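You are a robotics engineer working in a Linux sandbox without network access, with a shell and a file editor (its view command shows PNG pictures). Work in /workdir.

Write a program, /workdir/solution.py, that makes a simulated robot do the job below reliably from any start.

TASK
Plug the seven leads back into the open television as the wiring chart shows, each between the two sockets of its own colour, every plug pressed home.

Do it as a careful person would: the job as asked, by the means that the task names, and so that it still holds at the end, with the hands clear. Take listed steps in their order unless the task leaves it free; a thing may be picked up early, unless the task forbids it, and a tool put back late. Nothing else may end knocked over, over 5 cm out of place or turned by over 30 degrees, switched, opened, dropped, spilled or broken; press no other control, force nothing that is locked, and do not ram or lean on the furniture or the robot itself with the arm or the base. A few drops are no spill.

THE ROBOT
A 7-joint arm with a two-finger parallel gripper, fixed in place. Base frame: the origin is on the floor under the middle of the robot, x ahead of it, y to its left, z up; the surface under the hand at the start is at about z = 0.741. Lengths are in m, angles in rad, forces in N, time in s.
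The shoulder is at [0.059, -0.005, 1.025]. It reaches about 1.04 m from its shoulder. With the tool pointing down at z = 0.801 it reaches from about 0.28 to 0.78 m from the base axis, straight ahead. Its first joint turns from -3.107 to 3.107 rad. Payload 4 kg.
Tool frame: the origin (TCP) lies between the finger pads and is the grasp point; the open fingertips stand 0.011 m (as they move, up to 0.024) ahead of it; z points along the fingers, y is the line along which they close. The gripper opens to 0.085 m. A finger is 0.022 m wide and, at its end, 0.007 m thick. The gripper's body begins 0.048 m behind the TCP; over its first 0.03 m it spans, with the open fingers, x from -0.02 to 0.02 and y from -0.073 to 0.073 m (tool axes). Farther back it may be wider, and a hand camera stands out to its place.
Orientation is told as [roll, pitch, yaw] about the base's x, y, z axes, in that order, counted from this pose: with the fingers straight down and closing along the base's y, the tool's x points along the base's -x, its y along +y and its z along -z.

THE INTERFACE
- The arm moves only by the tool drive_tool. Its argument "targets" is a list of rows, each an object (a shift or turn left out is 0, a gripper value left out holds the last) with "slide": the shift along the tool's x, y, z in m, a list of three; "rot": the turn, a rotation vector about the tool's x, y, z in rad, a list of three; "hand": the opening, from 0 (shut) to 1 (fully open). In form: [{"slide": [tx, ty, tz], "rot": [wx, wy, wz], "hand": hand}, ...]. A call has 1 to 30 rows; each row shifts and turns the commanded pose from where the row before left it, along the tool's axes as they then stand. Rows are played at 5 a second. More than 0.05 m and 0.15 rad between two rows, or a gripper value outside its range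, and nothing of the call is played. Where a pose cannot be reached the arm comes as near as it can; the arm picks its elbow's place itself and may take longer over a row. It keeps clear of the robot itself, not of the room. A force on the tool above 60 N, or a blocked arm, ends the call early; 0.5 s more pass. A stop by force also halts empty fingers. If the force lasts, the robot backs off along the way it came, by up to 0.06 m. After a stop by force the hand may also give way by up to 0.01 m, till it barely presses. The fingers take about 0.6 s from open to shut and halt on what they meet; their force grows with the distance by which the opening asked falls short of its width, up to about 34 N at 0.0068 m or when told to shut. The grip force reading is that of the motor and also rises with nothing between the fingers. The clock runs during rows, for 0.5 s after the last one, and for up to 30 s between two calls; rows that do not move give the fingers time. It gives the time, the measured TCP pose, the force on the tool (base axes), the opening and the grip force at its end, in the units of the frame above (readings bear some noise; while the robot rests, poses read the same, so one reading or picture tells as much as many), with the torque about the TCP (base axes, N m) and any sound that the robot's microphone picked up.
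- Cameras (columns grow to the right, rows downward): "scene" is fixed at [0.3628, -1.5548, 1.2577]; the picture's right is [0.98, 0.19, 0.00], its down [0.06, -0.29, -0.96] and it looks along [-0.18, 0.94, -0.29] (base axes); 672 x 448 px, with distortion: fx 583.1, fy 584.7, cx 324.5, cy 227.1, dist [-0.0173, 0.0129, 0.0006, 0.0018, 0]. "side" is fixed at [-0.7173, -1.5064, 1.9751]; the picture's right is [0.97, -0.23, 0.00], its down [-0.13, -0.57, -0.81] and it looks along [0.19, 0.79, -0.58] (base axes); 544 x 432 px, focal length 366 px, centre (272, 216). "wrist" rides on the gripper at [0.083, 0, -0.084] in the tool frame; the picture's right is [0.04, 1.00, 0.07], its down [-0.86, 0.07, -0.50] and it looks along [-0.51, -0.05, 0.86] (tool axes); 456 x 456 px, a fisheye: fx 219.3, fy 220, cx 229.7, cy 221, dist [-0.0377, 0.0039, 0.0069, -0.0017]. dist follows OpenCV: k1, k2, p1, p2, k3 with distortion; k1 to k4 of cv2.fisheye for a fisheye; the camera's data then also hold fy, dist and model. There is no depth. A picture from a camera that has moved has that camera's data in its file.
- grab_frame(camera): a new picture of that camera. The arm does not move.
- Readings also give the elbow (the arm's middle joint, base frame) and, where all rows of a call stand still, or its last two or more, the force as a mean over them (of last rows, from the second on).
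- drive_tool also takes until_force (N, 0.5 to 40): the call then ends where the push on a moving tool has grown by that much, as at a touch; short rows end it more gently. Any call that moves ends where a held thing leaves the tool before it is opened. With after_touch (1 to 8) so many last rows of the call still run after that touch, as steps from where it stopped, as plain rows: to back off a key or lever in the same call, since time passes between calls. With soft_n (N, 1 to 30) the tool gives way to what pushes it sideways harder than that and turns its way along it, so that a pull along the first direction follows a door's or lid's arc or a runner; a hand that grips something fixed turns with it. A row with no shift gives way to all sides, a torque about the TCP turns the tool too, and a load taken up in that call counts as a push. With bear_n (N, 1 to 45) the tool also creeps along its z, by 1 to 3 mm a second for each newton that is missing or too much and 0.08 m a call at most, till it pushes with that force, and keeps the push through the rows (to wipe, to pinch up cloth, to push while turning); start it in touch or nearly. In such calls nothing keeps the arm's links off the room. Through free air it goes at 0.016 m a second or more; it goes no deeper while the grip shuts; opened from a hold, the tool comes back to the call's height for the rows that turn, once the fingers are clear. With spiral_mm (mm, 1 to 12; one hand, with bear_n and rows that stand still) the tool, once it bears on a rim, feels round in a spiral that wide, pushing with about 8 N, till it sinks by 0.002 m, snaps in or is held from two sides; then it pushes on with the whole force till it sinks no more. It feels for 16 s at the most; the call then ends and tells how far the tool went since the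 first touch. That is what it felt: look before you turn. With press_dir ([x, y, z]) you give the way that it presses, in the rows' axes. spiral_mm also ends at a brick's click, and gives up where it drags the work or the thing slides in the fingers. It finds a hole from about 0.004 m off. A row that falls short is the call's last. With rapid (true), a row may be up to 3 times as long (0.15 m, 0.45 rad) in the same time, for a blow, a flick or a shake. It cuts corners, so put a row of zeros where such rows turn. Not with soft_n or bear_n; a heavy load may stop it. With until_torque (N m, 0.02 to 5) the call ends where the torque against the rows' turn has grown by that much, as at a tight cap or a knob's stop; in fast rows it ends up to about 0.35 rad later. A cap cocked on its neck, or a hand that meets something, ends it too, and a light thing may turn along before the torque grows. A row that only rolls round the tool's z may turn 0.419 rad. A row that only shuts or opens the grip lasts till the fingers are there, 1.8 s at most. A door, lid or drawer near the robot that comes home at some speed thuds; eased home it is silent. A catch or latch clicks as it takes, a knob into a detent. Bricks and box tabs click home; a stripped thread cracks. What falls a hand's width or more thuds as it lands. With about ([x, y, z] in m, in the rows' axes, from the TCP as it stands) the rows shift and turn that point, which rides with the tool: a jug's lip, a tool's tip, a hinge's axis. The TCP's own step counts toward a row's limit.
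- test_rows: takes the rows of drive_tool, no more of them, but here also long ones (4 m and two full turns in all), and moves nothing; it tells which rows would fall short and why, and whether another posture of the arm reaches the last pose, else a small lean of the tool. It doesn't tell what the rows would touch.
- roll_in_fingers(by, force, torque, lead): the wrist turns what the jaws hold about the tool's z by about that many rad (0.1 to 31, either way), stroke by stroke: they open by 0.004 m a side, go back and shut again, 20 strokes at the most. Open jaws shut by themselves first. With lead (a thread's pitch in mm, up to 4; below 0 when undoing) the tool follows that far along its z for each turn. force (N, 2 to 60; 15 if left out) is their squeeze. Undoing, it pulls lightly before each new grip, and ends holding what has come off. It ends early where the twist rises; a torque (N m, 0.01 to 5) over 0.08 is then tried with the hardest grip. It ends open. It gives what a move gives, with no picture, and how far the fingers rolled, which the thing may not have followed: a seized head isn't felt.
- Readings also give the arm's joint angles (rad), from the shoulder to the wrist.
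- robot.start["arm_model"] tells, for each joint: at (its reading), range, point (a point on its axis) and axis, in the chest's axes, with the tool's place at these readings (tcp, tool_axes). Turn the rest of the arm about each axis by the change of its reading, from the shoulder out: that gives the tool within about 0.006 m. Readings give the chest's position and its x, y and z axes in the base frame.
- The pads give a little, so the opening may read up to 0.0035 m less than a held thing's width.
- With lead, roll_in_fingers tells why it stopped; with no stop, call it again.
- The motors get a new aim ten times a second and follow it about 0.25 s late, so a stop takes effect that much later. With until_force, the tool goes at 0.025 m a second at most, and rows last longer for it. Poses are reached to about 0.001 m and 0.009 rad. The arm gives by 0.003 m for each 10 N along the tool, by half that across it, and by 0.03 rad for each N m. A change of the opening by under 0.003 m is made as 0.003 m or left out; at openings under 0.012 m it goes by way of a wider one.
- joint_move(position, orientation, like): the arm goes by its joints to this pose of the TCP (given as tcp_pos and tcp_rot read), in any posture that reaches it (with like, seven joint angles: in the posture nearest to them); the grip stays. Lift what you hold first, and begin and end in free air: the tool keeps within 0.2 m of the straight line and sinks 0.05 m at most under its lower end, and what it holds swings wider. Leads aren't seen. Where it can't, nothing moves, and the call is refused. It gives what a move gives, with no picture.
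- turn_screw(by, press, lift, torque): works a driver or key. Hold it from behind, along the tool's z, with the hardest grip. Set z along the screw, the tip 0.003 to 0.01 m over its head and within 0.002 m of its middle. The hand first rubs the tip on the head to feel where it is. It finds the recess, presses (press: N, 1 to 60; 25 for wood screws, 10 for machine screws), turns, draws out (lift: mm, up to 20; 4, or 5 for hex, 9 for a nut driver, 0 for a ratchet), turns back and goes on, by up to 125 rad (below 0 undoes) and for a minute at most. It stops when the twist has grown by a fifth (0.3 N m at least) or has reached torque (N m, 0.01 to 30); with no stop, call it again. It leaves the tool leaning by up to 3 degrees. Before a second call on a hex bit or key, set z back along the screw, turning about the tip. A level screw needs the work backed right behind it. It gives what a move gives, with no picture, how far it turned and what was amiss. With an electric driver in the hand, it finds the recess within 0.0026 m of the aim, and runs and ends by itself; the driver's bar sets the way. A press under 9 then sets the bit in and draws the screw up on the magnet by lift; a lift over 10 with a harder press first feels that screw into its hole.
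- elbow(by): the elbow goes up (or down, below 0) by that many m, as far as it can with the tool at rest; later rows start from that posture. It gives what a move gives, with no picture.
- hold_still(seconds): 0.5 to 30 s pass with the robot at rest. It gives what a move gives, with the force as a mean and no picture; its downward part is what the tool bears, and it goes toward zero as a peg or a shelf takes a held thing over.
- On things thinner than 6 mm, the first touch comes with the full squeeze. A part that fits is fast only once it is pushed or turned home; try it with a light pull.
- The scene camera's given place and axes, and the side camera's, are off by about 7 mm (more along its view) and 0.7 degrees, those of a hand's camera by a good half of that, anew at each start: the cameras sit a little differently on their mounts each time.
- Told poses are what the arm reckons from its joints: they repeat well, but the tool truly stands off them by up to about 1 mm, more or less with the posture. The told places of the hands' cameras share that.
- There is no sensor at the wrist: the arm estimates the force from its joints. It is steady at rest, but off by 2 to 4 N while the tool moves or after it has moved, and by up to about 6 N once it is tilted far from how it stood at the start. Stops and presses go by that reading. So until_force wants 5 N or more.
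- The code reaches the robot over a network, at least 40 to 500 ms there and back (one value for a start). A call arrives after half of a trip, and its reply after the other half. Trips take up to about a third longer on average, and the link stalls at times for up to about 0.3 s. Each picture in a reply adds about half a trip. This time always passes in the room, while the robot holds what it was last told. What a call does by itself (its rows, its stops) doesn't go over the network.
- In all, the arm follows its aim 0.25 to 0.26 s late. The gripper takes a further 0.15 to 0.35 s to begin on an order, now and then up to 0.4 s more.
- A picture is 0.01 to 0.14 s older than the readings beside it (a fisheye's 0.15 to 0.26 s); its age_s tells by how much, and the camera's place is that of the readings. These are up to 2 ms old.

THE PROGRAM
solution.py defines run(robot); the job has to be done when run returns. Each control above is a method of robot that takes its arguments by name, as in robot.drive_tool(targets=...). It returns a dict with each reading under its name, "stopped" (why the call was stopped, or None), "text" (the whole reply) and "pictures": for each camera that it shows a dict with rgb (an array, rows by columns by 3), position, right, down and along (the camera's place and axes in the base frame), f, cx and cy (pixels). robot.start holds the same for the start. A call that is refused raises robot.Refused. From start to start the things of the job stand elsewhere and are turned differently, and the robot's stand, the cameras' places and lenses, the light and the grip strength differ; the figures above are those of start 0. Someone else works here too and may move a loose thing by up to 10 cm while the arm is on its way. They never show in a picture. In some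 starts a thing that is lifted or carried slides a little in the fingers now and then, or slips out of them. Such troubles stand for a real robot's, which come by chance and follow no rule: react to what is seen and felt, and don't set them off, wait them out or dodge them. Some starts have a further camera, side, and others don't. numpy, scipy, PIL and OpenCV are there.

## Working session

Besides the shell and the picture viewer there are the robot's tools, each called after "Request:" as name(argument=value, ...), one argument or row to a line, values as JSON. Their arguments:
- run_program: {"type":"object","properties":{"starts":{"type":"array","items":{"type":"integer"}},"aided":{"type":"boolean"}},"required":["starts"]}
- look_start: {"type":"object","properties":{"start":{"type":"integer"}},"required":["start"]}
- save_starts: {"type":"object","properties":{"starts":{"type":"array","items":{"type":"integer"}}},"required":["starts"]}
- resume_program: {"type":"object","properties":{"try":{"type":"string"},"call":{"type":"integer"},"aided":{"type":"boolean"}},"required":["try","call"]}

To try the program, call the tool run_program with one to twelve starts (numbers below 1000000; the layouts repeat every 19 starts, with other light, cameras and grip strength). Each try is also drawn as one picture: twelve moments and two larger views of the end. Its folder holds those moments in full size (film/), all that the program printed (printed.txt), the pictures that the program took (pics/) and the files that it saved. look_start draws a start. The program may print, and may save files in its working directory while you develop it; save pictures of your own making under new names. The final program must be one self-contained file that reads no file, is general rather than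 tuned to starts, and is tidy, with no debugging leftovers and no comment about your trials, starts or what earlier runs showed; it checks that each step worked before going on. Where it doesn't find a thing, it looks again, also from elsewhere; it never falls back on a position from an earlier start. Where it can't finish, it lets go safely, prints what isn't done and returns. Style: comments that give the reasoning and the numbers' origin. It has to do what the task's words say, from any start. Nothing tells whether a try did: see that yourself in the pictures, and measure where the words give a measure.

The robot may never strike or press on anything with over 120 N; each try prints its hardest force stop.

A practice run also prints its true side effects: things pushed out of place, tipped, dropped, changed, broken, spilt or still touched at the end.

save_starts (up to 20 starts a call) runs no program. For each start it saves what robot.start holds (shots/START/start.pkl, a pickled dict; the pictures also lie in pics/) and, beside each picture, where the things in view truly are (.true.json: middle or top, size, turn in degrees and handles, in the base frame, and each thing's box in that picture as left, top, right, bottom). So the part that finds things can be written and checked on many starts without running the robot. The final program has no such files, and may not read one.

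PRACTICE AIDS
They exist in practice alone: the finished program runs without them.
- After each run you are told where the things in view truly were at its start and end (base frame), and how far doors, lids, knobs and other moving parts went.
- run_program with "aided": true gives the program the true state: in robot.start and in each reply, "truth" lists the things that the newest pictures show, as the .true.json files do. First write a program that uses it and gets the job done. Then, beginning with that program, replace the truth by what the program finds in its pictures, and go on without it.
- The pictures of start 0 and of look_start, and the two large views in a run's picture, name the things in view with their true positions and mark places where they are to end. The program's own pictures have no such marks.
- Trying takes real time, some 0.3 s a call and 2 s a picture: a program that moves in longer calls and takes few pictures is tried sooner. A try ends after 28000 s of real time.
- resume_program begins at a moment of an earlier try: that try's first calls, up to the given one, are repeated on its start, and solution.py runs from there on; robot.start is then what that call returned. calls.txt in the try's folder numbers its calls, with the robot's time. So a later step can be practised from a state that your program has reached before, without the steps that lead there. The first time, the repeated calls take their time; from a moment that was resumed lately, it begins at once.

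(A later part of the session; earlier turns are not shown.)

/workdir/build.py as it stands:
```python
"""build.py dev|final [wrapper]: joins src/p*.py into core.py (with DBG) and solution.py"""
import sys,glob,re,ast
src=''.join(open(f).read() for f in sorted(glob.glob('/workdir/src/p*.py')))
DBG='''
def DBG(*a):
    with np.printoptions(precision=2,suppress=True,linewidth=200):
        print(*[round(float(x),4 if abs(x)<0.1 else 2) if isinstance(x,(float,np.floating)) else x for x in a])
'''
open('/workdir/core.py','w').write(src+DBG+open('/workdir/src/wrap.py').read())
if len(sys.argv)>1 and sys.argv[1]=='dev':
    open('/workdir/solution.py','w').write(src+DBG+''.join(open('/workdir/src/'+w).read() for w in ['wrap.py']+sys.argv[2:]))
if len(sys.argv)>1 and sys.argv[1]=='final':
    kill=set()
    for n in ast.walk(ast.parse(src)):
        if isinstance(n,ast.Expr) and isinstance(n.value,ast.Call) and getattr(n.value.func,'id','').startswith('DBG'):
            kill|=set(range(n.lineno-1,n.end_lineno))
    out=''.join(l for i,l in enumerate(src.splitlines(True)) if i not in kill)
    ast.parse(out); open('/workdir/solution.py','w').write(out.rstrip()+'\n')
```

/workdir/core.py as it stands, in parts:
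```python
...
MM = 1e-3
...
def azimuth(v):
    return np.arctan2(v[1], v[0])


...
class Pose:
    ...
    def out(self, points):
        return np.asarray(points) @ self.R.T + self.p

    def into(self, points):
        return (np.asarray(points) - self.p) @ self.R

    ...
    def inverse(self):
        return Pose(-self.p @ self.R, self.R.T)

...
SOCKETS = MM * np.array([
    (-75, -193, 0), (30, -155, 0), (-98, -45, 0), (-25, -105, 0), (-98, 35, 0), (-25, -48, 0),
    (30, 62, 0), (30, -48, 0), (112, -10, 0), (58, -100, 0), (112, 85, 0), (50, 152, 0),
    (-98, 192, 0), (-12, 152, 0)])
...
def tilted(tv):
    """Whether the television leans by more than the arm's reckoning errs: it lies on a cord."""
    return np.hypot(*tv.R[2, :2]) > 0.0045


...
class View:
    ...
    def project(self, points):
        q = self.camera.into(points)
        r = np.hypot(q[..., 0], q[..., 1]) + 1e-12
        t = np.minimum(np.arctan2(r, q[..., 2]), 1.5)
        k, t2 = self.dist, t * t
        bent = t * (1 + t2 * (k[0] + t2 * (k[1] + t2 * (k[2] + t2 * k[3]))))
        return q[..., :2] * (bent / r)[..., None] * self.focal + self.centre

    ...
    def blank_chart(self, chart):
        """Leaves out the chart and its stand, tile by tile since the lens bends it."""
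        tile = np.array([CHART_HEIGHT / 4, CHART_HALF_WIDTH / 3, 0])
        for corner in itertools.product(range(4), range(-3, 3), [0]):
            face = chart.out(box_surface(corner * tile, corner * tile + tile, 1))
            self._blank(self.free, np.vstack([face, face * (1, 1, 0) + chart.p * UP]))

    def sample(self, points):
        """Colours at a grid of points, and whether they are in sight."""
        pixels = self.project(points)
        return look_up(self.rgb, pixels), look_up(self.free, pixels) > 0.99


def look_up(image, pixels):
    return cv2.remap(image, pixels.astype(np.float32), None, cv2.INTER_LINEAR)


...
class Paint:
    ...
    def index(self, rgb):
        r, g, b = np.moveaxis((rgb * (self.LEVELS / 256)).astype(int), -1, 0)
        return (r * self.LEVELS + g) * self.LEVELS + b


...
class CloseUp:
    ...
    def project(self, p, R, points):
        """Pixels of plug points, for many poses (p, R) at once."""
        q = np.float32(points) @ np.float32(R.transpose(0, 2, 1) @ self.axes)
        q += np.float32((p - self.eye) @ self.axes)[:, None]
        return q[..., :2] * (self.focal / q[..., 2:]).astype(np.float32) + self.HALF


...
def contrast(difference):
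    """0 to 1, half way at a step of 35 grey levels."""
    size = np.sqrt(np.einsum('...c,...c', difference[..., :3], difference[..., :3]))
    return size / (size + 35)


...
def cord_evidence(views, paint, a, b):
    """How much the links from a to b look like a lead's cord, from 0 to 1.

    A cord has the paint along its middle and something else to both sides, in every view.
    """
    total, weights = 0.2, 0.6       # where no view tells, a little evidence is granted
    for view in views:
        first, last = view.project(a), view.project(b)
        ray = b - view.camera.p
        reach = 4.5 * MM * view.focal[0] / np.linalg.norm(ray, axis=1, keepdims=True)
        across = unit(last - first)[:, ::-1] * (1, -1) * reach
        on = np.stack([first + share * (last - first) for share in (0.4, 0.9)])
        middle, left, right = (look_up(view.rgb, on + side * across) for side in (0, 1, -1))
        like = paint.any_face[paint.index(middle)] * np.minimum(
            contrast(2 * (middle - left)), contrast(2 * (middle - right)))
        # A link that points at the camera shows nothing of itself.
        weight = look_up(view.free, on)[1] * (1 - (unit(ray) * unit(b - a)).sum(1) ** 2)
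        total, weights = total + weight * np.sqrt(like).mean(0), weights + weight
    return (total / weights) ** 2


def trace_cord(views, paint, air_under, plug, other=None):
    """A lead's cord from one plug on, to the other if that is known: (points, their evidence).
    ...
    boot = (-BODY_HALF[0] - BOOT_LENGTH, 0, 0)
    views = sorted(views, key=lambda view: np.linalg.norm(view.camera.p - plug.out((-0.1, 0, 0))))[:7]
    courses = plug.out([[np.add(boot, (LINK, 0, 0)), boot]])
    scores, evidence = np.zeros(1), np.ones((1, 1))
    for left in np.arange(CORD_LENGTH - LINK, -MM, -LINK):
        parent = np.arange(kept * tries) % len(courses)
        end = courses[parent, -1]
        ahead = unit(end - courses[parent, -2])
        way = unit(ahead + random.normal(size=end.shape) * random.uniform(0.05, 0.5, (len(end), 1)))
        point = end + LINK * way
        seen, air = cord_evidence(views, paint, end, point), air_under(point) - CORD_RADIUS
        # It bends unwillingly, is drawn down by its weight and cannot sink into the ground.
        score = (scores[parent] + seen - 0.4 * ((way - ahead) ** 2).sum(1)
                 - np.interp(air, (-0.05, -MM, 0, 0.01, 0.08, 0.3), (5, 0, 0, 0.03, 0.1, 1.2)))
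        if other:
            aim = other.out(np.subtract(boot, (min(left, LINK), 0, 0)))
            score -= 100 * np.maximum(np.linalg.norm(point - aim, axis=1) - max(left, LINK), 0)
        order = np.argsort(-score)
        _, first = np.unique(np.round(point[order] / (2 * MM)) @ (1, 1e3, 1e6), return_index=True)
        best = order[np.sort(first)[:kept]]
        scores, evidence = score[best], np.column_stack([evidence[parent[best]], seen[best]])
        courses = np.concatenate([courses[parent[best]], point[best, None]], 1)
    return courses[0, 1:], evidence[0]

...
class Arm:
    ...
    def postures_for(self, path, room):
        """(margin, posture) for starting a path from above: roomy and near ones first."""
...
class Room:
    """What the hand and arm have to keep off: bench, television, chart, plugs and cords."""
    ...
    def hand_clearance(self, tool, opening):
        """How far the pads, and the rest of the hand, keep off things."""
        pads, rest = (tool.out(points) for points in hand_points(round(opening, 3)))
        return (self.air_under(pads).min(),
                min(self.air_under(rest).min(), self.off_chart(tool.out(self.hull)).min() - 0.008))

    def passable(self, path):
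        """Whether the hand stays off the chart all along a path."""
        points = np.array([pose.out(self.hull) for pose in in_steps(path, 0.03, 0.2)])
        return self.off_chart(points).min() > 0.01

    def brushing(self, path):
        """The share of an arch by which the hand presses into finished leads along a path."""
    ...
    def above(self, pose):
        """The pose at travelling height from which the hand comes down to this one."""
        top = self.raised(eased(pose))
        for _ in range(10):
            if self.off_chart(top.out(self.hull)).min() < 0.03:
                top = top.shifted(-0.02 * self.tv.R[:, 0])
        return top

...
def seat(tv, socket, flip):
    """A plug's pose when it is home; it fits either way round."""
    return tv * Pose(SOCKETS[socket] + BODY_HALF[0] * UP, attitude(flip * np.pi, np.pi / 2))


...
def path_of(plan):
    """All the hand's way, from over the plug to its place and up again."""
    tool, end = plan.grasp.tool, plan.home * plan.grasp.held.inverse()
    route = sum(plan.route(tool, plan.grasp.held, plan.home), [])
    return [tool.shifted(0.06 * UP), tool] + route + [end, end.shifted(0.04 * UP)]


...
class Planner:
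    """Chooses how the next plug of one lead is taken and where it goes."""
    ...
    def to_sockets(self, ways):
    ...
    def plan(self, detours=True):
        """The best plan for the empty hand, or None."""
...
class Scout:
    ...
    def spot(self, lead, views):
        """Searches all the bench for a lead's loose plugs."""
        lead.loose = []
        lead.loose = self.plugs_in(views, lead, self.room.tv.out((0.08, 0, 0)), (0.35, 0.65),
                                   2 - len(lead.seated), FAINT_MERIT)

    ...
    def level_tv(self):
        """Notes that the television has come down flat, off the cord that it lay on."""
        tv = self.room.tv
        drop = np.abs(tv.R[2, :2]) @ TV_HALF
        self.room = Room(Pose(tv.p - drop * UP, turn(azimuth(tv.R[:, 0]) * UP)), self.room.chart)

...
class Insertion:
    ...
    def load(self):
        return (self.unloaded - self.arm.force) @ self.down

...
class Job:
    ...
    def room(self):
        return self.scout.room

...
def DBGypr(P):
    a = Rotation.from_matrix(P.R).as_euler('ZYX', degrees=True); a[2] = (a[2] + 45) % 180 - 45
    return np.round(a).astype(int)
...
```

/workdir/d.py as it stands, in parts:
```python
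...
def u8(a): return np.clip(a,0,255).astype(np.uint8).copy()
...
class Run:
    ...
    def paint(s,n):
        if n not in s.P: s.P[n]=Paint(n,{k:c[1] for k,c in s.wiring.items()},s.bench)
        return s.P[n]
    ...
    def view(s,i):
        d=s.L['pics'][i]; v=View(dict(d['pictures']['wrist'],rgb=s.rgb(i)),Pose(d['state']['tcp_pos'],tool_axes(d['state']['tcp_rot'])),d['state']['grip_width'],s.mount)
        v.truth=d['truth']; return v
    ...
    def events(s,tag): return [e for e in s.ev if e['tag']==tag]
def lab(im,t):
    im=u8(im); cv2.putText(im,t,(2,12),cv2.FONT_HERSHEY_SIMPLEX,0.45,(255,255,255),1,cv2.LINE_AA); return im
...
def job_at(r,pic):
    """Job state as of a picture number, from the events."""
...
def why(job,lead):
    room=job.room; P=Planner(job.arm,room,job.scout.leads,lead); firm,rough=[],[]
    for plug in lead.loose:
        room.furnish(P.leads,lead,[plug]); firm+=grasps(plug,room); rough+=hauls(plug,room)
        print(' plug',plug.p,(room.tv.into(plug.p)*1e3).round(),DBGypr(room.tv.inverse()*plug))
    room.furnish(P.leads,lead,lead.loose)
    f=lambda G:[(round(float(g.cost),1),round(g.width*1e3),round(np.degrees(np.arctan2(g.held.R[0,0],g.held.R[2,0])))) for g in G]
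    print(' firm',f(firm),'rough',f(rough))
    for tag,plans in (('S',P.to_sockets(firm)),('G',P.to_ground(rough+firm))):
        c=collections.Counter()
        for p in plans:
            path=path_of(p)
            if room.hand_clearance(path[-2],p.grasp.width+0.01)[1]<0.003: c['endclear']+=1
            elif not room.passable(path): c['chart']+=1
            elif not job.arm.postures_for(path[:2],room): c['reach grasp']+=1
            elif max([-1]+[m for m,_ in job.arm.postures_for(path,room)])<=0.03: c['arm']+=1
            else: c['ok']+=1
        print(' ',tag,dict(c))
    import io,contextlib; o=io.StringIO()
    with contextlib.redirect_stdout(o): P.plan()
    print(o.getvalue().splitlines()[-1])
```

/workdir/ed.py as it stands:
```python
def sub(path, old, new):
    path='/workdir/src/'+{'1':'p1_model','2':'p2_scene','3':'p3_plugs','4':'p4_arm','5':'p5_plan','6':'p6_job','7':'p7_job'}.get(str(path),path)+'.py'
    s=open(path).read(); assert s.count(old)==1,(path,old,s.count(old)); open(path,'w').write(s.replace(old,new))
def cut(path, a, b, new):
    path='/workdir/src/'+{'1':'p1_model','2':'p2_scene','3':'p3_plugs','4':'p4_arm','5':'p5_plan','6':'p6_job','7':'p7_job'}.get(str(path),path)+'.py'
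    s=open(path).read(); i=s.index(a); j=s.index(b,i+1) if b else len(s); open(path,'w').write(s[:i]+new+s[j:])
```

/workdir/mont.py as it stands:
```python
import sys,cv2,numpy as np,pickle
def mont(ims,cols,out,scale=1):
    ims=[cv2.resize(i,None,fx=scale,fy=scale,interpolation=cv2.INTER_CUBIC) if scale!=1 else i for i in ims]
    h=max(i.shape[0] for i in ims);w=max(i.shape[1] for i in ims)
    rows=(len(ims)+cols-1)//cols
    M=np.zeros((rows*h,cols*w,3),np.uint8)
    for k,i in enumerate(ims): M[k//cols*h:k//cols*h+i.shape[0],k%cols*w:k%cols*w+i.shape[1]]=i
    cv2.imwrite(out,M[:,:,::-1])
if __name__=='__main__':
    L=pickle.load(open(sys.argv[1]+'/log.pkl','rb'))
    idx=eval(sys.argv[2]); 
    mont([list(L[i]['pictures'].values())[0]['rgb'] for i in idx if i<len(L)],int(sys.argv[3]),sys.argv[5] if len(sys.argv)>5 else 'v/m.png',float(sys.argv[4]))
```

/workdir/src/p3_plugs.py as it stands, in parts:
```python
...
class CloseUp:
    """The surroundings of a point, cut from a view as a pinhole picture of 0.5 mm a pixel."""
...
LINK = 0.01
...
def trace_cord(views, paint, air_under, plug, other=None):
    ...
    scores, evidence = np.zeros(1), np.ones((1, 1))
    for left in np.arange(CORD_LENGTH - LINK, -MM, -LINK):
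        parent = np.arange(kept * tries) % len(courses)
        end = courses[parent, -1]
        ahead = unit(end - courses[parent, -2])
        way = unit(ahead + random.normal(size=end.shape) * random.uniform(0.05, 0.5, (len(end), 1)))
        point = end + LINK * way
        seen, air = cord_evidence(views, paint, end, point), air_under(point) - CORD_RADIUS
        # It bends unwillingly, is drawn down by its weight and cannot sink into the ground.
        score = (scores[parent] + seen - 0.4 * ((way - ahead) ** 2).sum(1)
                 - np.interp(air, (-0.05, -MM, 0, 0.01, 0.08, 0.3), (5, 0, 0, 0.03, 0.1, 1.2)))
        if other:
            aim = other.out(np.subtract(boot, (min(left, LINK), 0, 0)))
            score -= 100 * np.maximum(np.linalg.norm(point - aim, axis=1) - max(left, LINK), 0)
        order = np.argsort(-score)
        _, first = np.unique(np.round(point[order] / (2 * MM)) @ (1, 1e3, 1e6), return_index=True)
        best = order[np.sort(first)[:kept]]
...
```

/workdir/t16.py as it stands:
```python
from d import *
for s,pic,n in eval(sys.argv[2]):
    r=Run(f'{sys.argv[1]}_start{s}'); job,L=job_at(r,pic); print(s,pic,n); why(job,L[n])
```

View /workdir/v/m.png

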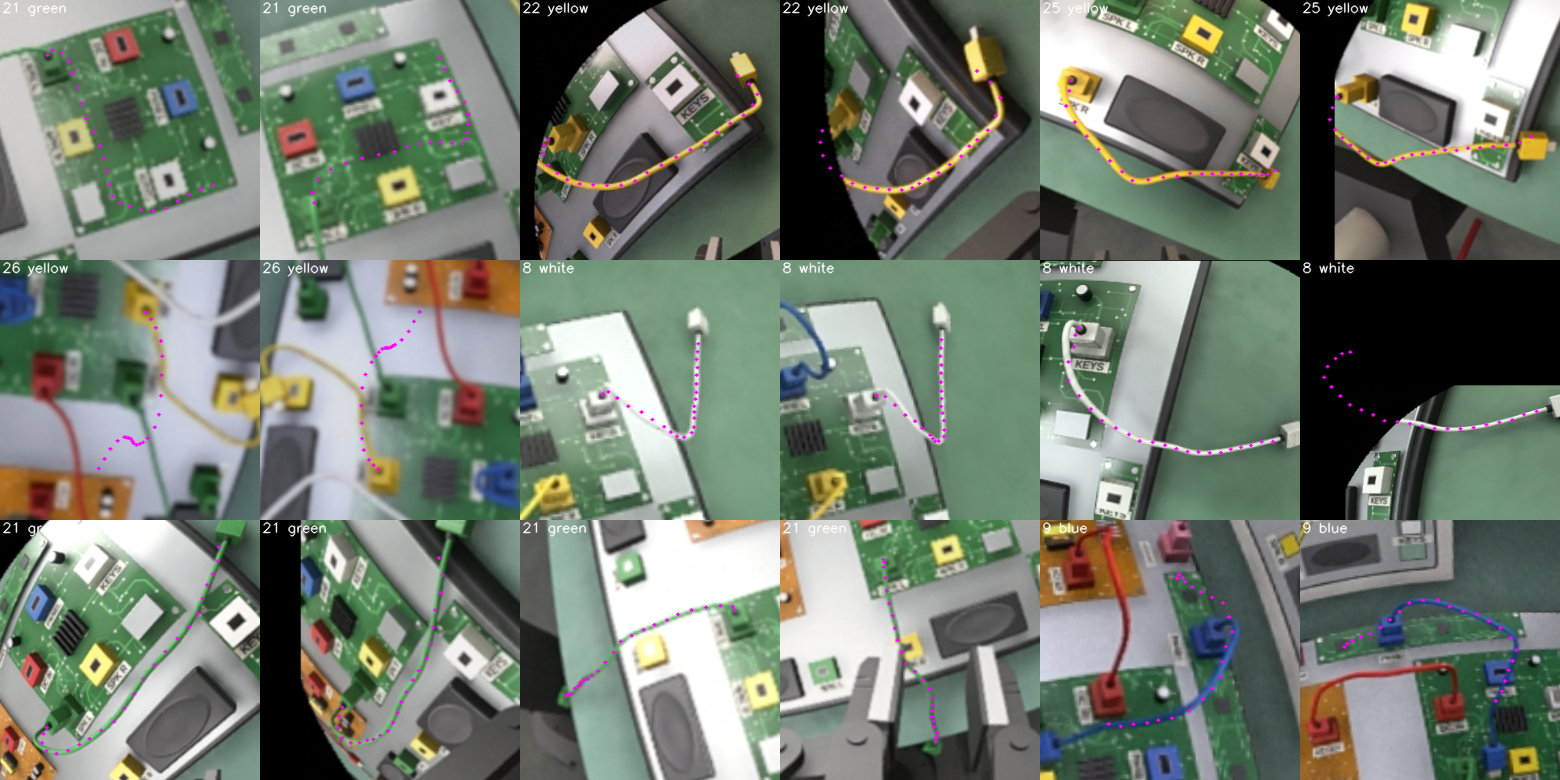

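```bash
cd /workdir; export OMP_NUM_THREADS=1 OPENBLAS_NUM_THREADS=1; cat > t32.py <<'EOF'
from d import *
# tracer statistics: anchored inspections, and finished arches from the lookouts
def cases():
    for s in (19,20,21,22,24,25,26,8,10,11):
        r=Run(f'012_start{s}')
        def views(idx):
            vs=[r.view(i) for i in idx]
            for v in vs: v.blank_chart(r.chart); v.truth=None
            return vs
        done=set()
        for e in r.events('inspect'):
            if e['seated'] and e['found'] and e['name'] not in done:
                done.add(e['name']); yield 'I',s,e['name'],r.tv,r.chart,views(range(e['pic']-3,e['pic']+1)),r.paint(e['name']),e['seated'][0],e['found'][0]
        e=r.events('check')[0]; vs=views(range(e['pic']-e['n']+1,e['pic']+1))
        for n,(pair,_) in r.wiring.items():
            if all(k in e['seated'] for k in pair):
                for a,b in (pair,pair[::-1]): yield 'A',s,n,r.tv,r.chart,vs,r.paint(n),a,seat(r.tv,b,0)
if not os.path.exists('v/tr.pkl'): pickle.dump(list(cases()),open('v/tr.pkl','wb'))
C=pickle.load(open('v/tr.pkl','rb'))
def one(i):
    kind,s,n,tv,chart,vs,P,k,plug=C[i]; room=Room(tv,chart)
    c,e=trace_cord(vs,P,room.air_under,seat(tv,k,0))
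    return kind,s,n,np.linalg.norm(c[-3:]-plug.out((-0.014,0,0)),axis=1).min()*1e3,e[1:].mean(),e[-6:-1].mean()
from multiprocessing import Pool
res=Pool(2).map(one,range(len(C)))
for kind in 'IA':
    x=[q for q in res if q[0]==kind]; good=[q for q in x if q[3]<12]
    print(kind,len(x),len(good),'median',round(np.median([q[3] for q in x]),1),'ev',np.percentile([q[4] for q in good],[0,5,50]).round(2),' '.join(f'{q[1]}{q[2][:3]}:{q[3]:.0f}/{q[4]:.2f}' for q in x if q[3]>=12))
EOF
time python3 t32.py; python3 - <<'EOF'
from ed import *
sub(3,'''        like = paint.any_face[paint.index(middle)] * np.minimum(
            contrast(2 * (middle - left)), contrast(2 * (middle - right)))
''','''        # Blur mixes a thin cord with its ground, so its colour is also tried unmixed.
        unmixed = np.clip(2 * middle - (left + right) / 2, 0, 255)
        painted = paint.any_face[paint.index(np.stack([middle, unmixed, left, right]))]
        like = painted[:2].max(0) * (1 - 0.5 * painted[2:].mean(0)) * np.minimum(
            contrast(2 * (middle - left)), contrast(2 * (middle - right)))
''')
EOF
python3 build.py; python3 t32.py
```

```text
I 69 49 median 5.7 ev [0.33 0.38 0.48] 19gre:215/0.18 19bro:271/0.37 20whi:13/0.47 22red:199/0.08 24gre:16/0.43 25gre:87/0.25 25yel:93/0.26 25bro:276/0.37 25whi:12/0.55 26gre:125/0.23 26red:86/0.16 26yel:132/0.22 26bro:275/0.36 8gre:51/0.37 8bro:281/0.36 10gre:180/0.23 10whi:14/0.51 11gre:50/0.28 11bro:252/0.33 11whi:14/0.57
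A 128 47 median 15.2 ev [0.27 0.38 0.49] 19whi:167/0.33 19whi:18/0.46 19gre:239/0.10 19gre:243/0.08 19red:37/0.30 19red:80/0.29 19blu:202/0.09 19blu:45/0.37 19pin:18/0.50 19bro:202/0.39 20whi:33/0.52 20whi:42/0.53 20gre:17/0.57 20red:15/0.48 20blu:14/0.42 20blu:17/0.14 21whi:15/0.48 21whi:14/0.48 21red:13/0.41 21red:38/0.44 21blu:13/0.47 22whi:16/0.62 22whi:15/0.61 22gre:13/0.50 22red:49/0.39 22red:63/0.38 22blu:202/0.11 22blu:12/0.52 24whi:18/0.60 24yel:183/0.15 24gre:196/0.10 24gre:262/0.17 24red:78/0.20 24red:178/0.11 24blu:262/0.06 24blu:22/0.45 25whi:19/0.61 25whi:16/0.60 25gre:265/0.17 25gre:48/0.18 25red:42/0.26 25red:62/0.25 25blu:256/0.06 25pin:233/0.11 25pin:15/0.36 25bro:203/0.41 26whi:13/0.57 26gre:226/0.21 26gre:230/0.03 26red:194/0.04 26red:70/0.07 26blu:38/0.27 26blu:229/0.06 26pin:159/0.18 26pin:13/0.40 26bro:205/0.42 26bro:19/0.21 8gre:37/0.37 8gre:131/0.34 8red:83/0.38 8red:192/0.18 8blu:15/0.48 8pin:50/0.21 10whi:16/0.46 10whi:14/0.45 10yel:13/0.39 10gre:24/0.28 10gre:33/0.15 10red:75/0.36 10red:35/0.41 10blu:232/0.11 10blu:18/0.52 11whi:15/0.55 11whi:16/0.56 11yel:13/0.42 11gre:13/0.38 11red:13/0.43 11blu:257/0.07 11blu:40/0.44 11bro:193/0.36 11bro:39/0.25
I 69 50 median 4.9 ev [0.32 0.39 0.48] 19gre:80/0.30 19red:24/0.44 19bro:279/0.33 21gre:15/0.51 22gre:55/0.35 24gre:16/0.45 25gre:45/0.21 25pin:14/0.41 25whi:13/0.48 26red:124/0.25 26yel:73/0.31 26bro:282/0.35 26whi:16/0.45 8gre:38/0.39 8bro:276/0.31 10gre:83/0.26 10whi:55/0.27 11gre:21/0.43 11whi:66/0.33
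A 128 58 median 13.1 ev [0.38 0.39 0.5 ] 19whi:17/0.42 19gre:17/0.47 19gre:44/0.42 19red:43/0.27 19red:42/0.34 19blu:237/0.07 19blu:43/0.44 19pin:22/0.52 20whi:22/0.51 20whi:25/0.49 20gre:13/0.54 20gre:12/0.55 20red:14/0.48 20blu:16/0.46 20blu:14/0.43 20bro:13/0.51 21whi:14/0.49 21whi:16/0.50 21red:125/0.17 21red:24/0.47 22whi:13/0.55 22whi:16/0.56 22red:48/0.36 22red:54/0.40 22blu:254/0.08 24whi:13/0.48 24whi:17/0.49 24yel:213/0.15 24gre:20/0.42 24red:59/0.22 24red:153/0.12 24blu:237/0.06 24blu:30/0.50 25whi:16/0.52 25whi:14/0.51 25gre:130/0.17 25gre:51/0.20 25red:46/0.28 25red:58/0.29 25blu:247/0.06 25pin:32/0.50 25bro:15/0.41 26whi:20/0.45 26whi:14/0.45 26gre:21/0.16 26gre:20/0.30 26red:159/0.08 26red:70/0.27 26blu:23/0.42 26blu:214/0.07 26pin:152/0.15 26bro:15/0.42 8gre:23/0.45 8gre:20/0.48 8red:54/0.36 8red:167/0.20 8bro:12/0.50 10whi:14/0.45 10whi:13/0.47 10gre:22/0.44 10red:83/0.39 10red:28/0.42 11whi:16/0.49 11whi:18/0.50 11yel:13/0.53 11gre:14/0.43 11gre:13/0.44 11blu:248/0.07 11blu:47/0.44 11bro:16/0.41
real	1m20.160s
user	2m0.081s
sys	0m4.929s
```

```bash
cd /workdir; export OMP_NUM_THREADS=1 OPENBLAS_NUM_THREADS=1; cat > t33.py <<'EOF'
from d import *
C=pickle.load(open('v/tr.pkl','rb')); ims=[]
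for kind,s,n,tv,chart,vs,P,k,plug in C:
    if (kind,s,n[:3],k) not in eval(sys.argv[1]) and (kind,s,n[:3]) not in eval(sys.argv[1]): continue
    c,e=trace_cord(vs,P,Room(tv,chart).air_under,seat(tv,k,0)); print(s,n,k,''.join(str(int(x*9.9)) for x in e))
    vs.sort(key=lambda v:-look_up(v.free,v.project(c)[None]).sum()/np.linalg.norm(v.camera.p-c.mean(0)))
    for v in vs[:2]:
        px=v.project(c); m=px[2]; sc=2.5
        im=cv2.warpAffine(u8(v.rgb*(0.7+0.3*v.free[...,None])),np.array([[sc,0,110-m[0]*sc],[0,sc,110-m[1]*sc]]),(220,220))
        for q in (px-m)*sc+110: cv2.circle(im,(q*16).astype(int),16,(255,0,255),-1,cv2.LINE_AA,4)
        ims.append(lab(im,f'{s} {n}'))
mont(ims,6,'v/m.png',1)
EOF
python3 t33.py "[('A',19,'blu',8),('A',26,'red',6),('A',24,'yel',2),('I',19,'bro'),('I',10,'gre'),('I',26,'red')]"
```

```text
19 brown 13 92343312333334333432123
19 blue 8 94444455555554556543000
24 yellow 2 94435641000000000000000
26 red 6 92112133332322342111112
26 red 6 92112330000000000000000
10 green 5 95121231111113324031332
```

View /workdir/v/m.png

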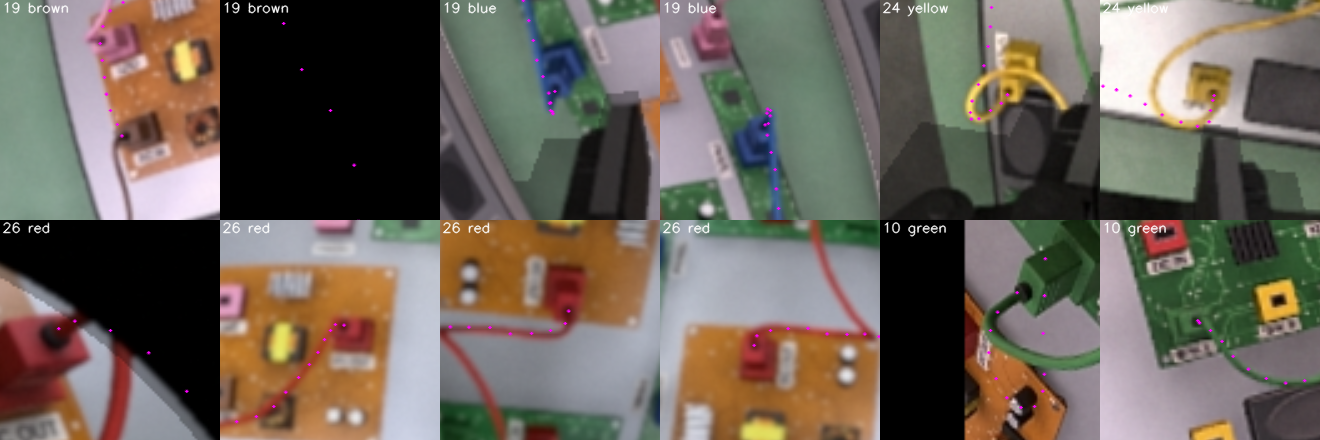

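```bash
cd /workdir; export OMP_NUM_THREADS=1 OPENBLAS_NUM_THREADS=1; python3 - <<'EOF'
from ed import *
sub(3,"random.uniform(0.05, 0.5, (len(end), 1))","random.choice((0.1, 0.2, 0.4, 0.8), (len(end), 1))")
sub(3,"- 0.4 * ((way - ahead) ** 2).sum(1)","- 0.2 * ((way - ahead) ** 2).sum(1)")
sub(3,"250, 12","400, 16")
sub(3,"(2 * MM)) @ (1, 1e3","(2.5 * MM)) @ (1, 1e3")
EOF
python3 build.py; sed -i 's/q\[3\]<12/q[3]<20/; s/q\[3\]>=12/q[3]>=20/' t32.py; time python3 t32.py
```

```text
I 69 68 median 4.5 ev [0.33 0.41 0.48] 19bro:275/0.35
A 128 100 median 12.4 ev [0.27 0.41 0.5 ] 19whi:105/0.47 19red:23/0.34 19red:37/0.36 19blu:101/0.53 20yel:64/0.64 21red:67/0.57 21blu:103/0.52 21pin:80/0.55 22red:39/0.42 22red:32/0.50 22pin:79/0.59 24yel:87/0.58 24gre:22/0.42 24red:21/0.31 25red:34/0.32 25red:111/0.43 25blu:62/0.55 25pin:84/0.61 26red:73/0.44 26bro:207/0.38 8yel:41/0.62 8red:23/0.46 8pin:37/0.57 10gre:20/0.46 10red:60/0.40 10red:25/0.44 10blu:84/0.61 11blu:101/0.52
real	1m7.141s
user	2m8.882s
sys	0m1.450s
```

```bash
cd /workdir; export OMP_NUM_THREADS=1 OPENBLAS_NUM_THREADS=1; python3 - <<'EOF'
from ed import *
sub(3,'''        # It bends unwillingly, is drawn down''','''        seen *= np.linalg.norm(courses[parent] - point[:, None], axis=-1).min(1) > 0.7 * LINK
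        # It bends unwillingly, is drawn down''')
open('src/p3_plugs.py','a').write('''
def finely(cord):
    """A cord's points at every millimetre."""
    return np.vstack([np.linspace(a, b, 10, endpoint=False) for a, b in zip(cord, cord[1:])])


def overlap(upper, lower):
    """The points of one course that lie on another, seen from above."""
    upper, lower = finely(upper), finely(lower)
    return upper[np.linalg.norm((upper[:, None] - lower)[..., :2], axis=-1).min(1) < 1.5 * MM]


def showing(views, paint, points):
    """How much of a paint the views show at some points, the near and steep views counting most."""
    total, weights = 0, 1e-6
    for view in views:
        rgb, seen = view.sample(points[None])
        ray = view.camera.p - points.mean(0)
        weight = seen * (ray[2] / (ray @ ray)) ** 4
        total, weights = total + (weight * paint.any_face[paint.index(rgb)]).sum(), weights + weight.sum()
    return total / weights

''')
EOF
python3 build.py; python3 t32.py; cat > t34.py <<'EOF'
from d import *
import io,contextlib
def one(s):
    r=Run(f'012_start{s}'); job,L=job_at(r,1); sc=job.scout; n0=[e for e in r.ev if e['tag']=='scene'][0]['pic']
    vs=[r.view(i) for i in range(n0-6,n0+5)]
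    for v in vs: v.blank_chart(r.chart)
    out=f'{s}:'
    f=f'v/sp{s}.pkl'
    if not os.path.exists(f):
        with contextlib.redirect_stdout(io.StringIO()):
            for l in sc.leads: l.paint=r.paint(l.name); sc.spot(l,vs)
        pickle.dump({l.name:l.loose for l in sc.leads},open(f,'wb'))
    for l in sc.leads:
        l.paint=r.paint(l.name); l.loose=pickle.load(open(f,'rb'))[l.name]
        c,e=trace_cord(vs,l.paint,sc.room.air_under,l.loose[0]); l.cord=c
        g=np.linalg.norm(c[-1]-l.loose[-1].out((-0.014,0,0)))*1e3
        out+=f' {l.name[:3]} {len(l.loose)} {g:.0f} {e[1:].mean():.2f};'
    ims=[]
    for a,b in itertools.combinations(sc.leads,2):
        pa,pb=overlap(a.cord,b.cord),overlap(b.cord,a.cord)
        if len(pa):
            v=min((v for v in vs if v.sample(pa[None])[1].all()),key=lambda v:np.linalg.norm(v.camera.p-pa.mean(0)))
            ims.append(lab(CloseUp(v,pa.mean(0),a.paint).sharp[...,:3],f'{s} {a.name[:3]}{showing(vs,a.paint,pa):.2f} {b.name[:3]}{showing(vs,b.paint,pb):.2f} {(pa[:,2].mean()-pb[:,2].mean())*1e3:.0f}'))
    return out,ims
from multiprocessing import Pool
res=Pool(2).map(one,(19,20,21,22,23,24,25,26,8,9,10,11))
for o,_ in res: print(o)
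mont(sum([i for _,i in res],[]),6,'v/m.png',1)
EOF
python3 t34.py
```

```text
I 69 68 median 4.5 ev [0.33 0.41 0.48] 19bro:275/0.35
A 128 114 median 10.4 ev [0.27 0.41 0.5 ] 19whi:20/0.42 19red:23/0.34 19red:37/0.36 22red:39/0.42 24gre:22/0.42 24red:21/0.31 25red:34/0.32 25red:47/0.34 26red:39/0.30 26bro:207/0.38 8red:23/0.46 10red:60/0.40 10red:27/0.42 10blu:75/0.59
19: whi 2 14 0.64; yel 2 4 0.50; gre 2 15 0.60; red 2 13 0.46; blu 2 8 0.49; pin 2 7 0.48; bro 2 4 0.54;
20: whi 2 16 0.63; yel 2 4 0.65; gre 2 14 0.65; red 2 13 0.43; blu 2 9 0.44; pin 2 6 0.56; bro 2 3 0.53;
21: whi 2 14 0.72; yel 2 4 0.65; gre 2 16 0.50; red 2 13 0.55; blu 2 9 0.54; pin 2 6 0.60; bro 2 3 0.59;
22: whi 2 14 0.71; yel 2 4 0.58; gre 2 14 0.37; red 2 13 0.38; blu 2 12 0.38; pin 2 7 0.54; bro 2 3 0.40;
23: whi 2 15 0.68; yel 2 2 0.59; gre 2 14 0.57; red 2 13 0.52; blu 2 9 0.47; pin 2 7 0.59; bro 2 308 0.26;
24: whi 2 15 0.74; yel 2 3 0.54; gre 2 14 0.63; red 2 13 0.38; blu 2 8 0.49; pin 2 6 0.55; bro 2 3 0.54;
25: whi 2 14 0.70; yel 2 6 0.54; gre 2 15 0.40; red 2 13 0.37; blu 2 8 0.50; pin 2 7 0.51; bro 2 3 0.49;
26: whi 2 13 0.54; yel 2 3 0.27; gre 2 14 0.20; red 2 13 0.22; blu 2 9 0.29; pin 2 7 0.41; bro 2 3 0.29;
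8: whi 2 15 0.75; yel 2 4 0.64; gre 2 14 0.56; red 2 12 0.52; blu 2 8 0.42; pin 2 4 0.57; bro 2 2 0.53;
9: whi 2 14 0.72; yel 2 2 0.35; gre 2 14 0.51; red 2 13 0.37; blu 2 9 0.46; pin 2 7 0.49; bro 2 4 0.50;
10: whi 2 16 0.67; yel 2 3 0.61; gre 2 15 0.57; red 2 14 0.41; blu 2 9 0.59; pin 2 6 0.53; bro 2 3 0.57;
11: whi 2 14 0.74; yel 2 4 0.51; gre 2 15 0.48; red 2 14 0.47; blu 2 7 0.36; pin 2 6 0.46; bro 2 3 0.47;
```

View /workdir/v/m.png

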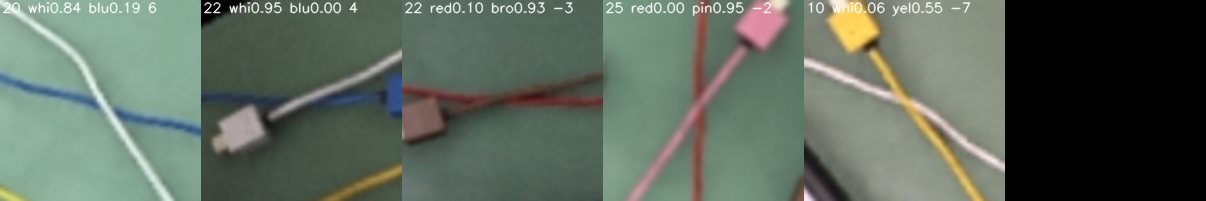

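```bash
cd /workdir; export OMP_NUM_THREADS=1 OPENBLAS_NUM_THREADS=1; python3 - <<'EOF'
import re
s=open('d.py').read()
i=s.index("    for tag,plans in (('S'")
s=s[:i]+'''    c=collections.defaultdict(list)
    for p in P.to_sockets(firm):
        path=path_of(p); key=(f([p.grasp])[0][2],tuple((-path[-2].R[:,2]@room.tv.R)[:2].round(1).tolist()),int(p.socket))
        if room.hand_clearance(path[-2],p.grasp.width+0.01)[1]<0.003: w='end'
        elif not room.passable(path): w='chart'
        elif not job.arm.postures_for(path[:2],room): w='reachG'
        elif not job.arm.postures_for(path[-2:-1],room): w='reachS'
        else:
            m=max([-1]+[m for m,_ in job.arm.postures_for(path,room)]); w=f'{p.cost:.0f}+{2*room.brushing(path):.1f}/{m:.2f}'
        if w not in c[key]: c[key].append(w)
    for k,v in c.items(): print('   ',*k,*v)
'''
open('d.py','w').write(s)
EOF
python3 t16.py 012 "[(21,23,'green'),(25,73,'yellow'),(26,80,'yellow'),(25,85,'yellow')]"; python3 - <<'EOF'
from d import *
for s in (19,20,21,22,23,24,25,26,8,9,10,11):
    r=Run(f'012_start{s}'); print(s,r.tv.p[:2].round(2),round(azimuth(r.tv.R[:,0]),2),round(r.tv.into(r.chart.p)[0],2),end='; ')
for s in (19,24):
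    L=pickle.load(open(f'v/sp{s}.pkl','rb')); print({n:round(np.linalg.norm(q[0].p-q[1].p)*1e3-28) for n,q in L.items()})
EOF
```

```text
21 23 green
 plug [ 0.5374 -0.2648  0.7421] [ -20. -236.  -30.] [-58  29   1]
 firm [] rough [(1.9, 12, -69), (1.9, 12, 69)]
25 73 yellow
 plug [ 0.2725 -0.3066  0.7603] [-102. -232.  -28.] [-73  36  12]
 firm [(3.3, 18, 27), (3.6, 18, 36), (5.1, 18, -45)] rough [(0.7, 12, -73), (0.7, 12, 73)]
    27 (0.5, -0.0) 3 reachG
    27 (-0.5, 0.0) 3 reachG
    36 (0.6, -0.0) 3 end
    36 (-0.6, 0.0) 3 reachS
    -45 (0.7, 0.0) 3 end
    -45 (-0.7, -0.0) 3 reachS
26 80 yellow
 plug [ 0.2015 -0.2938  0.7401] [ -98. -263.  -32.] [-81  23   0]
 firm [(1.3, 18, 33), (1.5, 18, 36), (2.3, 18, -45)] rough [(0.0, 12, -67), (0.0, 12, 67)]
    33 (-0.5, 0.0) 2 reachG
    33 (0.5, -0.0) 2 reachG
    36 (-0.6, 0.0) 2 reachG
    36 (0.6, -0.0) 2 reachG
    -45 (-0.7, 0.0) 2 reachS
    -45 (0.7, -0.0) 2 4+1.8/0.00 10+2.5/0.00 3+1.8/-1.00 19+2.3/-1.00
25 85 yellow
 plug [ 0.2852 -0.3011  0.7692] [ -90. -224.  -19.] [-81  28   2]
 firm [] rough []
19 [ 0.43 -0.13] -0.12 0.22; 20 [ 0.52 -0.21] -0.23 0.24; 21 [ 0.49 -0.03] 0.28 0.24; 22 [0.45 0.04] 0.28 0.17; 23 [ 0.46 -0.21] -0.12 0.25; 24 [ 0.48 -0.02] -0.12 0.23; 25 [ 0.42 -0.1 ] -0.2 0.25; 26 [ 0.37 -0.07] -0.3 0.25; 8 [0.45 0.06] 0.34 0.24; 9 [ 0.54 -0.06] 0.0 0.21; 10 [ 0.46 -0.04] 0.17 0.24; 11 [0.54 0.06] 0.06 0.19; {'white': 232, 'yellow': 215, 'green': 232, 'red': 231, 'blue': 226, 'pink': 212, 'brown': 216}
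{'white': 232, 'yellow': 215, 'green': 232, 'red': 231, 'blue': 226, 'pink': 212, 'brown': 216}
```

```bash
cd /workdir; export OMP_NUM_THREADS=1 OPENBLAS_NUM_THREADS=1; cat > t35.py <<'EOF'
from d import *
# offline planner: t35.py "[starts]" "order"
def one(s):
    r=Run(f'012_start{s}'); job,L=job_at(r,1); sc=job.scout; sp=pickle.load(open(f'v/sp{s}.pkl','rb')); out=f'{s}:'
    if tilted(r.tv): sc.level_tv()
    for l in sc.leads: l.loose=sp[l.name]; l.paint=r.paint(l.name)
    tot=0
    for n in sys.argv[2].split():
        l=L[n]; out+=f' |{n[:2]}'
        for i in range(2):
            p=Planner(job.arm,sc.room,sc.leads,l).plan(detours=False)
            if p is None: out+=' NONE'; l.seated,l.loose=list(l.sockets),[]; tot+=15; break
            h=p.grasp.held; z=-(p.home*h.inverse()).R[:,2]@r.tv.R; tot+=p.cost*i
            out+=f" {p.socket}{'+' if z[0]>0 else '-'}{'c' if h.R[0,0]<0 else ''}:{p.cost:.0f}"+(f'@{r.tv.into(p.lying.p)[0]*100:.0f}' if p.lying else '')
            l.seated.append(p.socket); l.loose=[p.lying] if p.lying else []
    return out,tot
from multiprocessing import Pool
res=Pool(2).map(one,eval(sys.argv[1]))
for o,_ in res: print(o)
print(sum(t for _,t in res))
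EOF
time python3 t35.py "(19,21,22,25,26,9,11,8)" "green red blue yellow pink brown white"; python3 t35.py "(19,21,22,25,26,9,11,8)" "green yellow red brown blue pink white"
```

```text
19: |gr 5+:4@-3 4+:5 |re 7+:4@1 6+:4 |bl 9+:2@3 8-:4 |ye 3+:4@-7 2+c:6 |pi 10-:1@17 11-:2 |br 13+:4@-6 12+c:5 |wh 0-:1@-3 1+:2
21: |gr 5+:4@-3 4+c:4 |re 6+:5@0 7-:5 |bl 9+:3@3 8-:4 |ye 3-:3@2 2+c:5 |pi 11-:1@10 10+:2 |br 13+:5@-6 12+c:4 |wh 1+:1@-1 0-:2
22: |gr 5+:4@-5 4+:4 |re 7+:4@1 6+:4 |bl 9+:4@3 8-:4 |ye 3-:7@2 2+c:5 |pi 11+:1@1 10-:3 |br 13+:2@-6 12+c:4 |wh 1+:1@-1 0-:2
25: |gr 5+:5@-3 4+c:7 |re 7+:4@1 6+:4 |bl 9+:2@3 8+:4 |ye 2+c:9@-8 3+:8 |pi 11-:1@8 10+:2 |br 13+:3@-6 12+c:4 |wh 1+:1@-1 0+:3
26: |gr 5+:4@-5 4+c:6 |re 6+:4@0 7+:5 |bl 9+:4@1 8+:5 |ye 3+:8@-9 NONE |pi 11+:2@1 10+:5 |br 13+:4@-6 12+c:5 |wh 1+:2@-1 0+c:5
9: |gr 5+:3@-5 4-:2 |re 6-:5@6 7+:4 |bl 9-:4@9 8-:4 |ye 3-:4@2 2+c:5 |pi 11+:2@1 10-:3 |br 13+:4@-6 12+:3 |wh 0-:1@-3 1+:2
11: |gr 5+:4@-5 4+c:4 |re 6-:5@6 7+:4 |bl 9+:2@3 8-:4 |ye NONE |pi 11+:3@1 10-:3 |br 13-:1@3 12-:2 |wh 1+:1@-1 0+:2
8: |gr 5+:6@-3 4+c:7 |re 6+:4@0 7+:5 |bl 9+:2@3 8-:4 |ye 3+:4@-7 2+c:6 |pi 11+:1@1 10-:3 |br 13+:3@-6 12+c:5 |wh 1+:1@-1 0-:2
247.9232318692704
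19: |gr 5+:4@-3 4+:5 |ye 3+:2@-7 2+:5 |re 7+:4@1 6+:4 |br 13+:3@-6 12+c:5 |bl 9+:2@3 8-:4 |pi 10-:1@17 11+:2 |wh 0-:1@-3 1+:2
21: |gr 5+:4@-3 4+c:4 |ye 3+:2@-7 2+:4 |re 6+:5@0 7+:5 |br 13+:3@-6 12+:4 |bl 9+:3@3 8-:4 |pi 11+:2@1 10+:5 |wh 1+:1@-1 0-:2
22: |gr 5+:4@-5 4+:4 |ye 3+:5@-7 2+:5 |re 7+:4@1 6+:4 |br 13+:2@-6 12+c:4 |bl 9+:4@3 8-:4 |pi 11+:2@1 10-:5 |wh 1+:1@-1 0-:2
25: |gr 5+:5@-3 4+c:7 |ye 3+:4@-7 2+c:6 |re 7+:4@1 6+:4 |br 13+:2@-6 12+c:4 |bl 9+:2@3 8+:4 |pi 11-:2@10 10+:2 |wh 1+:1@-1 0+:3
26: |gr 5+:4@-5 4+c:6 |ye 2+:7@-8 3+c:6 |re 6+:4@0 7+:5 |br 13+:2@-6 12+c:5 |bl 9+:2@3 8+:4 |pi 11+:3@1 10+:6 |wh 1+:2@-1 0+c:5
9: |gr 5+:3@-5 4-:2 |ye 3-:3@2 2+c:4 |re 6-:5@6 7+:4 |br 13+:3@-6 12+:2 |bl 9+:4@3 8-:4 |pi 11+:3@1 10-:4 |wh 0-:1@-3 1+:2
11: |gr 5+:4@-5 4+c:4 |ye NONE |re 6-:5@6 7+:4 |br 13-:1@3 12-:2 |bl 9+:2@3 8-:4 |pi 11+:3@1 10-:4 |wh 1+:1@-1 0+:2
8: |gr 5+:6@-3 4+c:7 |ye 3+:2@-7 2+:5 |re 6+:4@0 7+:5 |br 13+:2@-6 12+c:5 |bl 9+:2@3 8-:4 |pi 10-:2@17 11+:2 |wh 1+:1@-1 0-:2
240.1869474351579
real	1m1.959s
user	1m56.844s
sys	0m1.862s
```

```bash
cd /workdir; export OMP_NUM_THREADS=1 OPENBLAS_NUM_THREADS=1; cat > t15.py <<'EOF'
from d import *
rows=[]
for dname in sorted(glob.glob(f'runs/{sys.argv[1]}_start*')):
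    try: r=Run(dname[5:])
    except IndexError: continue
    plan=None; ok=False; tv=r.tv
    for e in r.ev:
        if e['tag']=='state': tv=e['tv']
        if e['tag']=='plan': plan=e; ok=False
        if e['tag']=='pushed' and e['snapped'] and plan['lying']: ok=True
        if e['tag']=='inspect' and ok and e['found'] and e['seated']==[plan['socket']]:
            ok=False; k=plan['socket']; q=tv.inverse()*e['found'][0]; l=tv.into(plan['lying'].p); side=np.sign(l[1]); h=plan['held']
            z=(plan['home']*h.inverse()).R[:,2]@tv.R; fall=np.sign(z[0]) if abs(z[0])>0.1 else 0; f=fall or 1
            y,p,ro=DBGypr(q); dv=lambda v:round(np.degrees(np.arctan2(f*(v[0]-SOCKETS[k,0]),side*(v[1]-SOCKETS[k,1]))))
            rows.append((int(k),int(side),int(fall),dv(l),f"{dv(q.p)},{side*q.p[1]*1e3-218:.0f},{np.degrees(np.arctan2(f*q.R[0,0],side*q.R[1,0])):.0f},{p},{ro}{'c' if h.R[0,0]<0 else ''}"))
rows.sort(); print('socket side fall: predicted azimuth to fall side > azimuth,beyond edge,yaw to fall side,pitch,roll')
for key,g in itertools.groupby(rows,key=lambda x:x[:3]): print(*key,':',' '.join(f'{x[3]}>{x[4]}' for x in g))
EOF
python3 t15.py 012
```

```text
socket side fall: predicted azimuth to fall side > azimuth,beyond edge,yaw to fall side,pitch,roll
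0 -1 -1 : 4>-5,140,-41,2,90
0 -1 1 : 16>11,141,-24,0,88
1 -1 -1 : 16>10,109,-31,11,-2 16>11,110,-30,10,4 16>12,114,-25,10,-1 16>13,113,-24,7,0 16>15,110,-24,11,3 16>17,108,-22,8,0 16>20,103,-19,0,55 16>3,105,-40,1,31 16>8,108,-33,1,23
1 -1 1 : 10>2,124,-27,0,0c
2 -1 -1 : -5>1,14,-17,36,12c
3 -1 -1 : 16>15,47,-25,18,12 16>15,47,-26,16,25 16>16,46,-26,18,24 16>17,46,-23,19,10 16>27,16,-76,24,90 22>25,45,-9,23,0
3 -1 1 : 16>11,60,-19,13,-1 16>14,56,-19,15,-1 16>17,45,39,77,73c 16>5,63,-21,42,-3 16>9,58,-23,13,0
5 -1 -1 : 1>-1,18,-32,29,1 1>-2,15,-31,27,33 1>3,23,-16,16,20 1>6,20,-15,31,4 7>11,21,-9,42,-4 7>12,24,-8,42,-4 7>13,21,-3,43,0 7>14,21,-4,41,-8 7>3,17,-19,32,1 7>6,19,-20,34,-3 7>7,18,-16,35,6 7>8,20,-10,35,2
6 1 -1 : 8>11,28,-17,25,0 8>12,30,-8,25,2 8>4,28,-26,24,-4 8>4,31,-24,23,-1 8>6,34,-12,20,-3
6 1 1 : 8>4,33,-16,19,6
7 -1 -1 : 1>2,16,-28,28,26 1>2,17,-26,31,8 7>0,21,-23,27,21 7>7,15,-17,30,9c 7>7,15,-22,28,18
7 -1 1 : 1>0,15,-28,27,-43
9 -1 -1 : 10>11,58,-15,22,27 10>15,51,-18,22,2 10>3,63,-21,10,39 10>3,63,-22,15,53 10>4,48,-27,13,77 10>4,61,-31,7,76 10>6,68,-14,25,-7 10>7,63,-19,16,12 10>8,57,-29,10,20 10>9,55,-23,16,20 16>12,69,-16,19,29
9 -1 1 : 10>-7,61,-27,12,-7
10 1 1 : 19>21,18,-16,9,15
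11 1 -1 : 16>17,84,-22,16,-15 16>18,89,-20,16,0 16>19,83,-20,14,-24 16>19,85,-20,15,-8 16>19,85,-20,17,-11 16>19,85,-21,11,-23 16>20,85,-18,19,-8 16>20,86,-18,15,-6 16>21,84,-20,14,-17
11 1 1 : 10>9,92,-21,16,65 16>18,85,-21,10,20
12 1 -1 : -2>-7,110,-49,-1,88c
13 1 -1 : 16>16,91,-24,8,-21 16>16,92,-23,7,-12 16>17,92,-19,14,0 16>18,83,-19,-1,90 16>18,88,-21,14,-11 16>18,95,-20,14,-1 16>19,91,-18,14,-1 16>19,92,-18,16,0
13 1 1 : 16>17,85,-23,0,79
```

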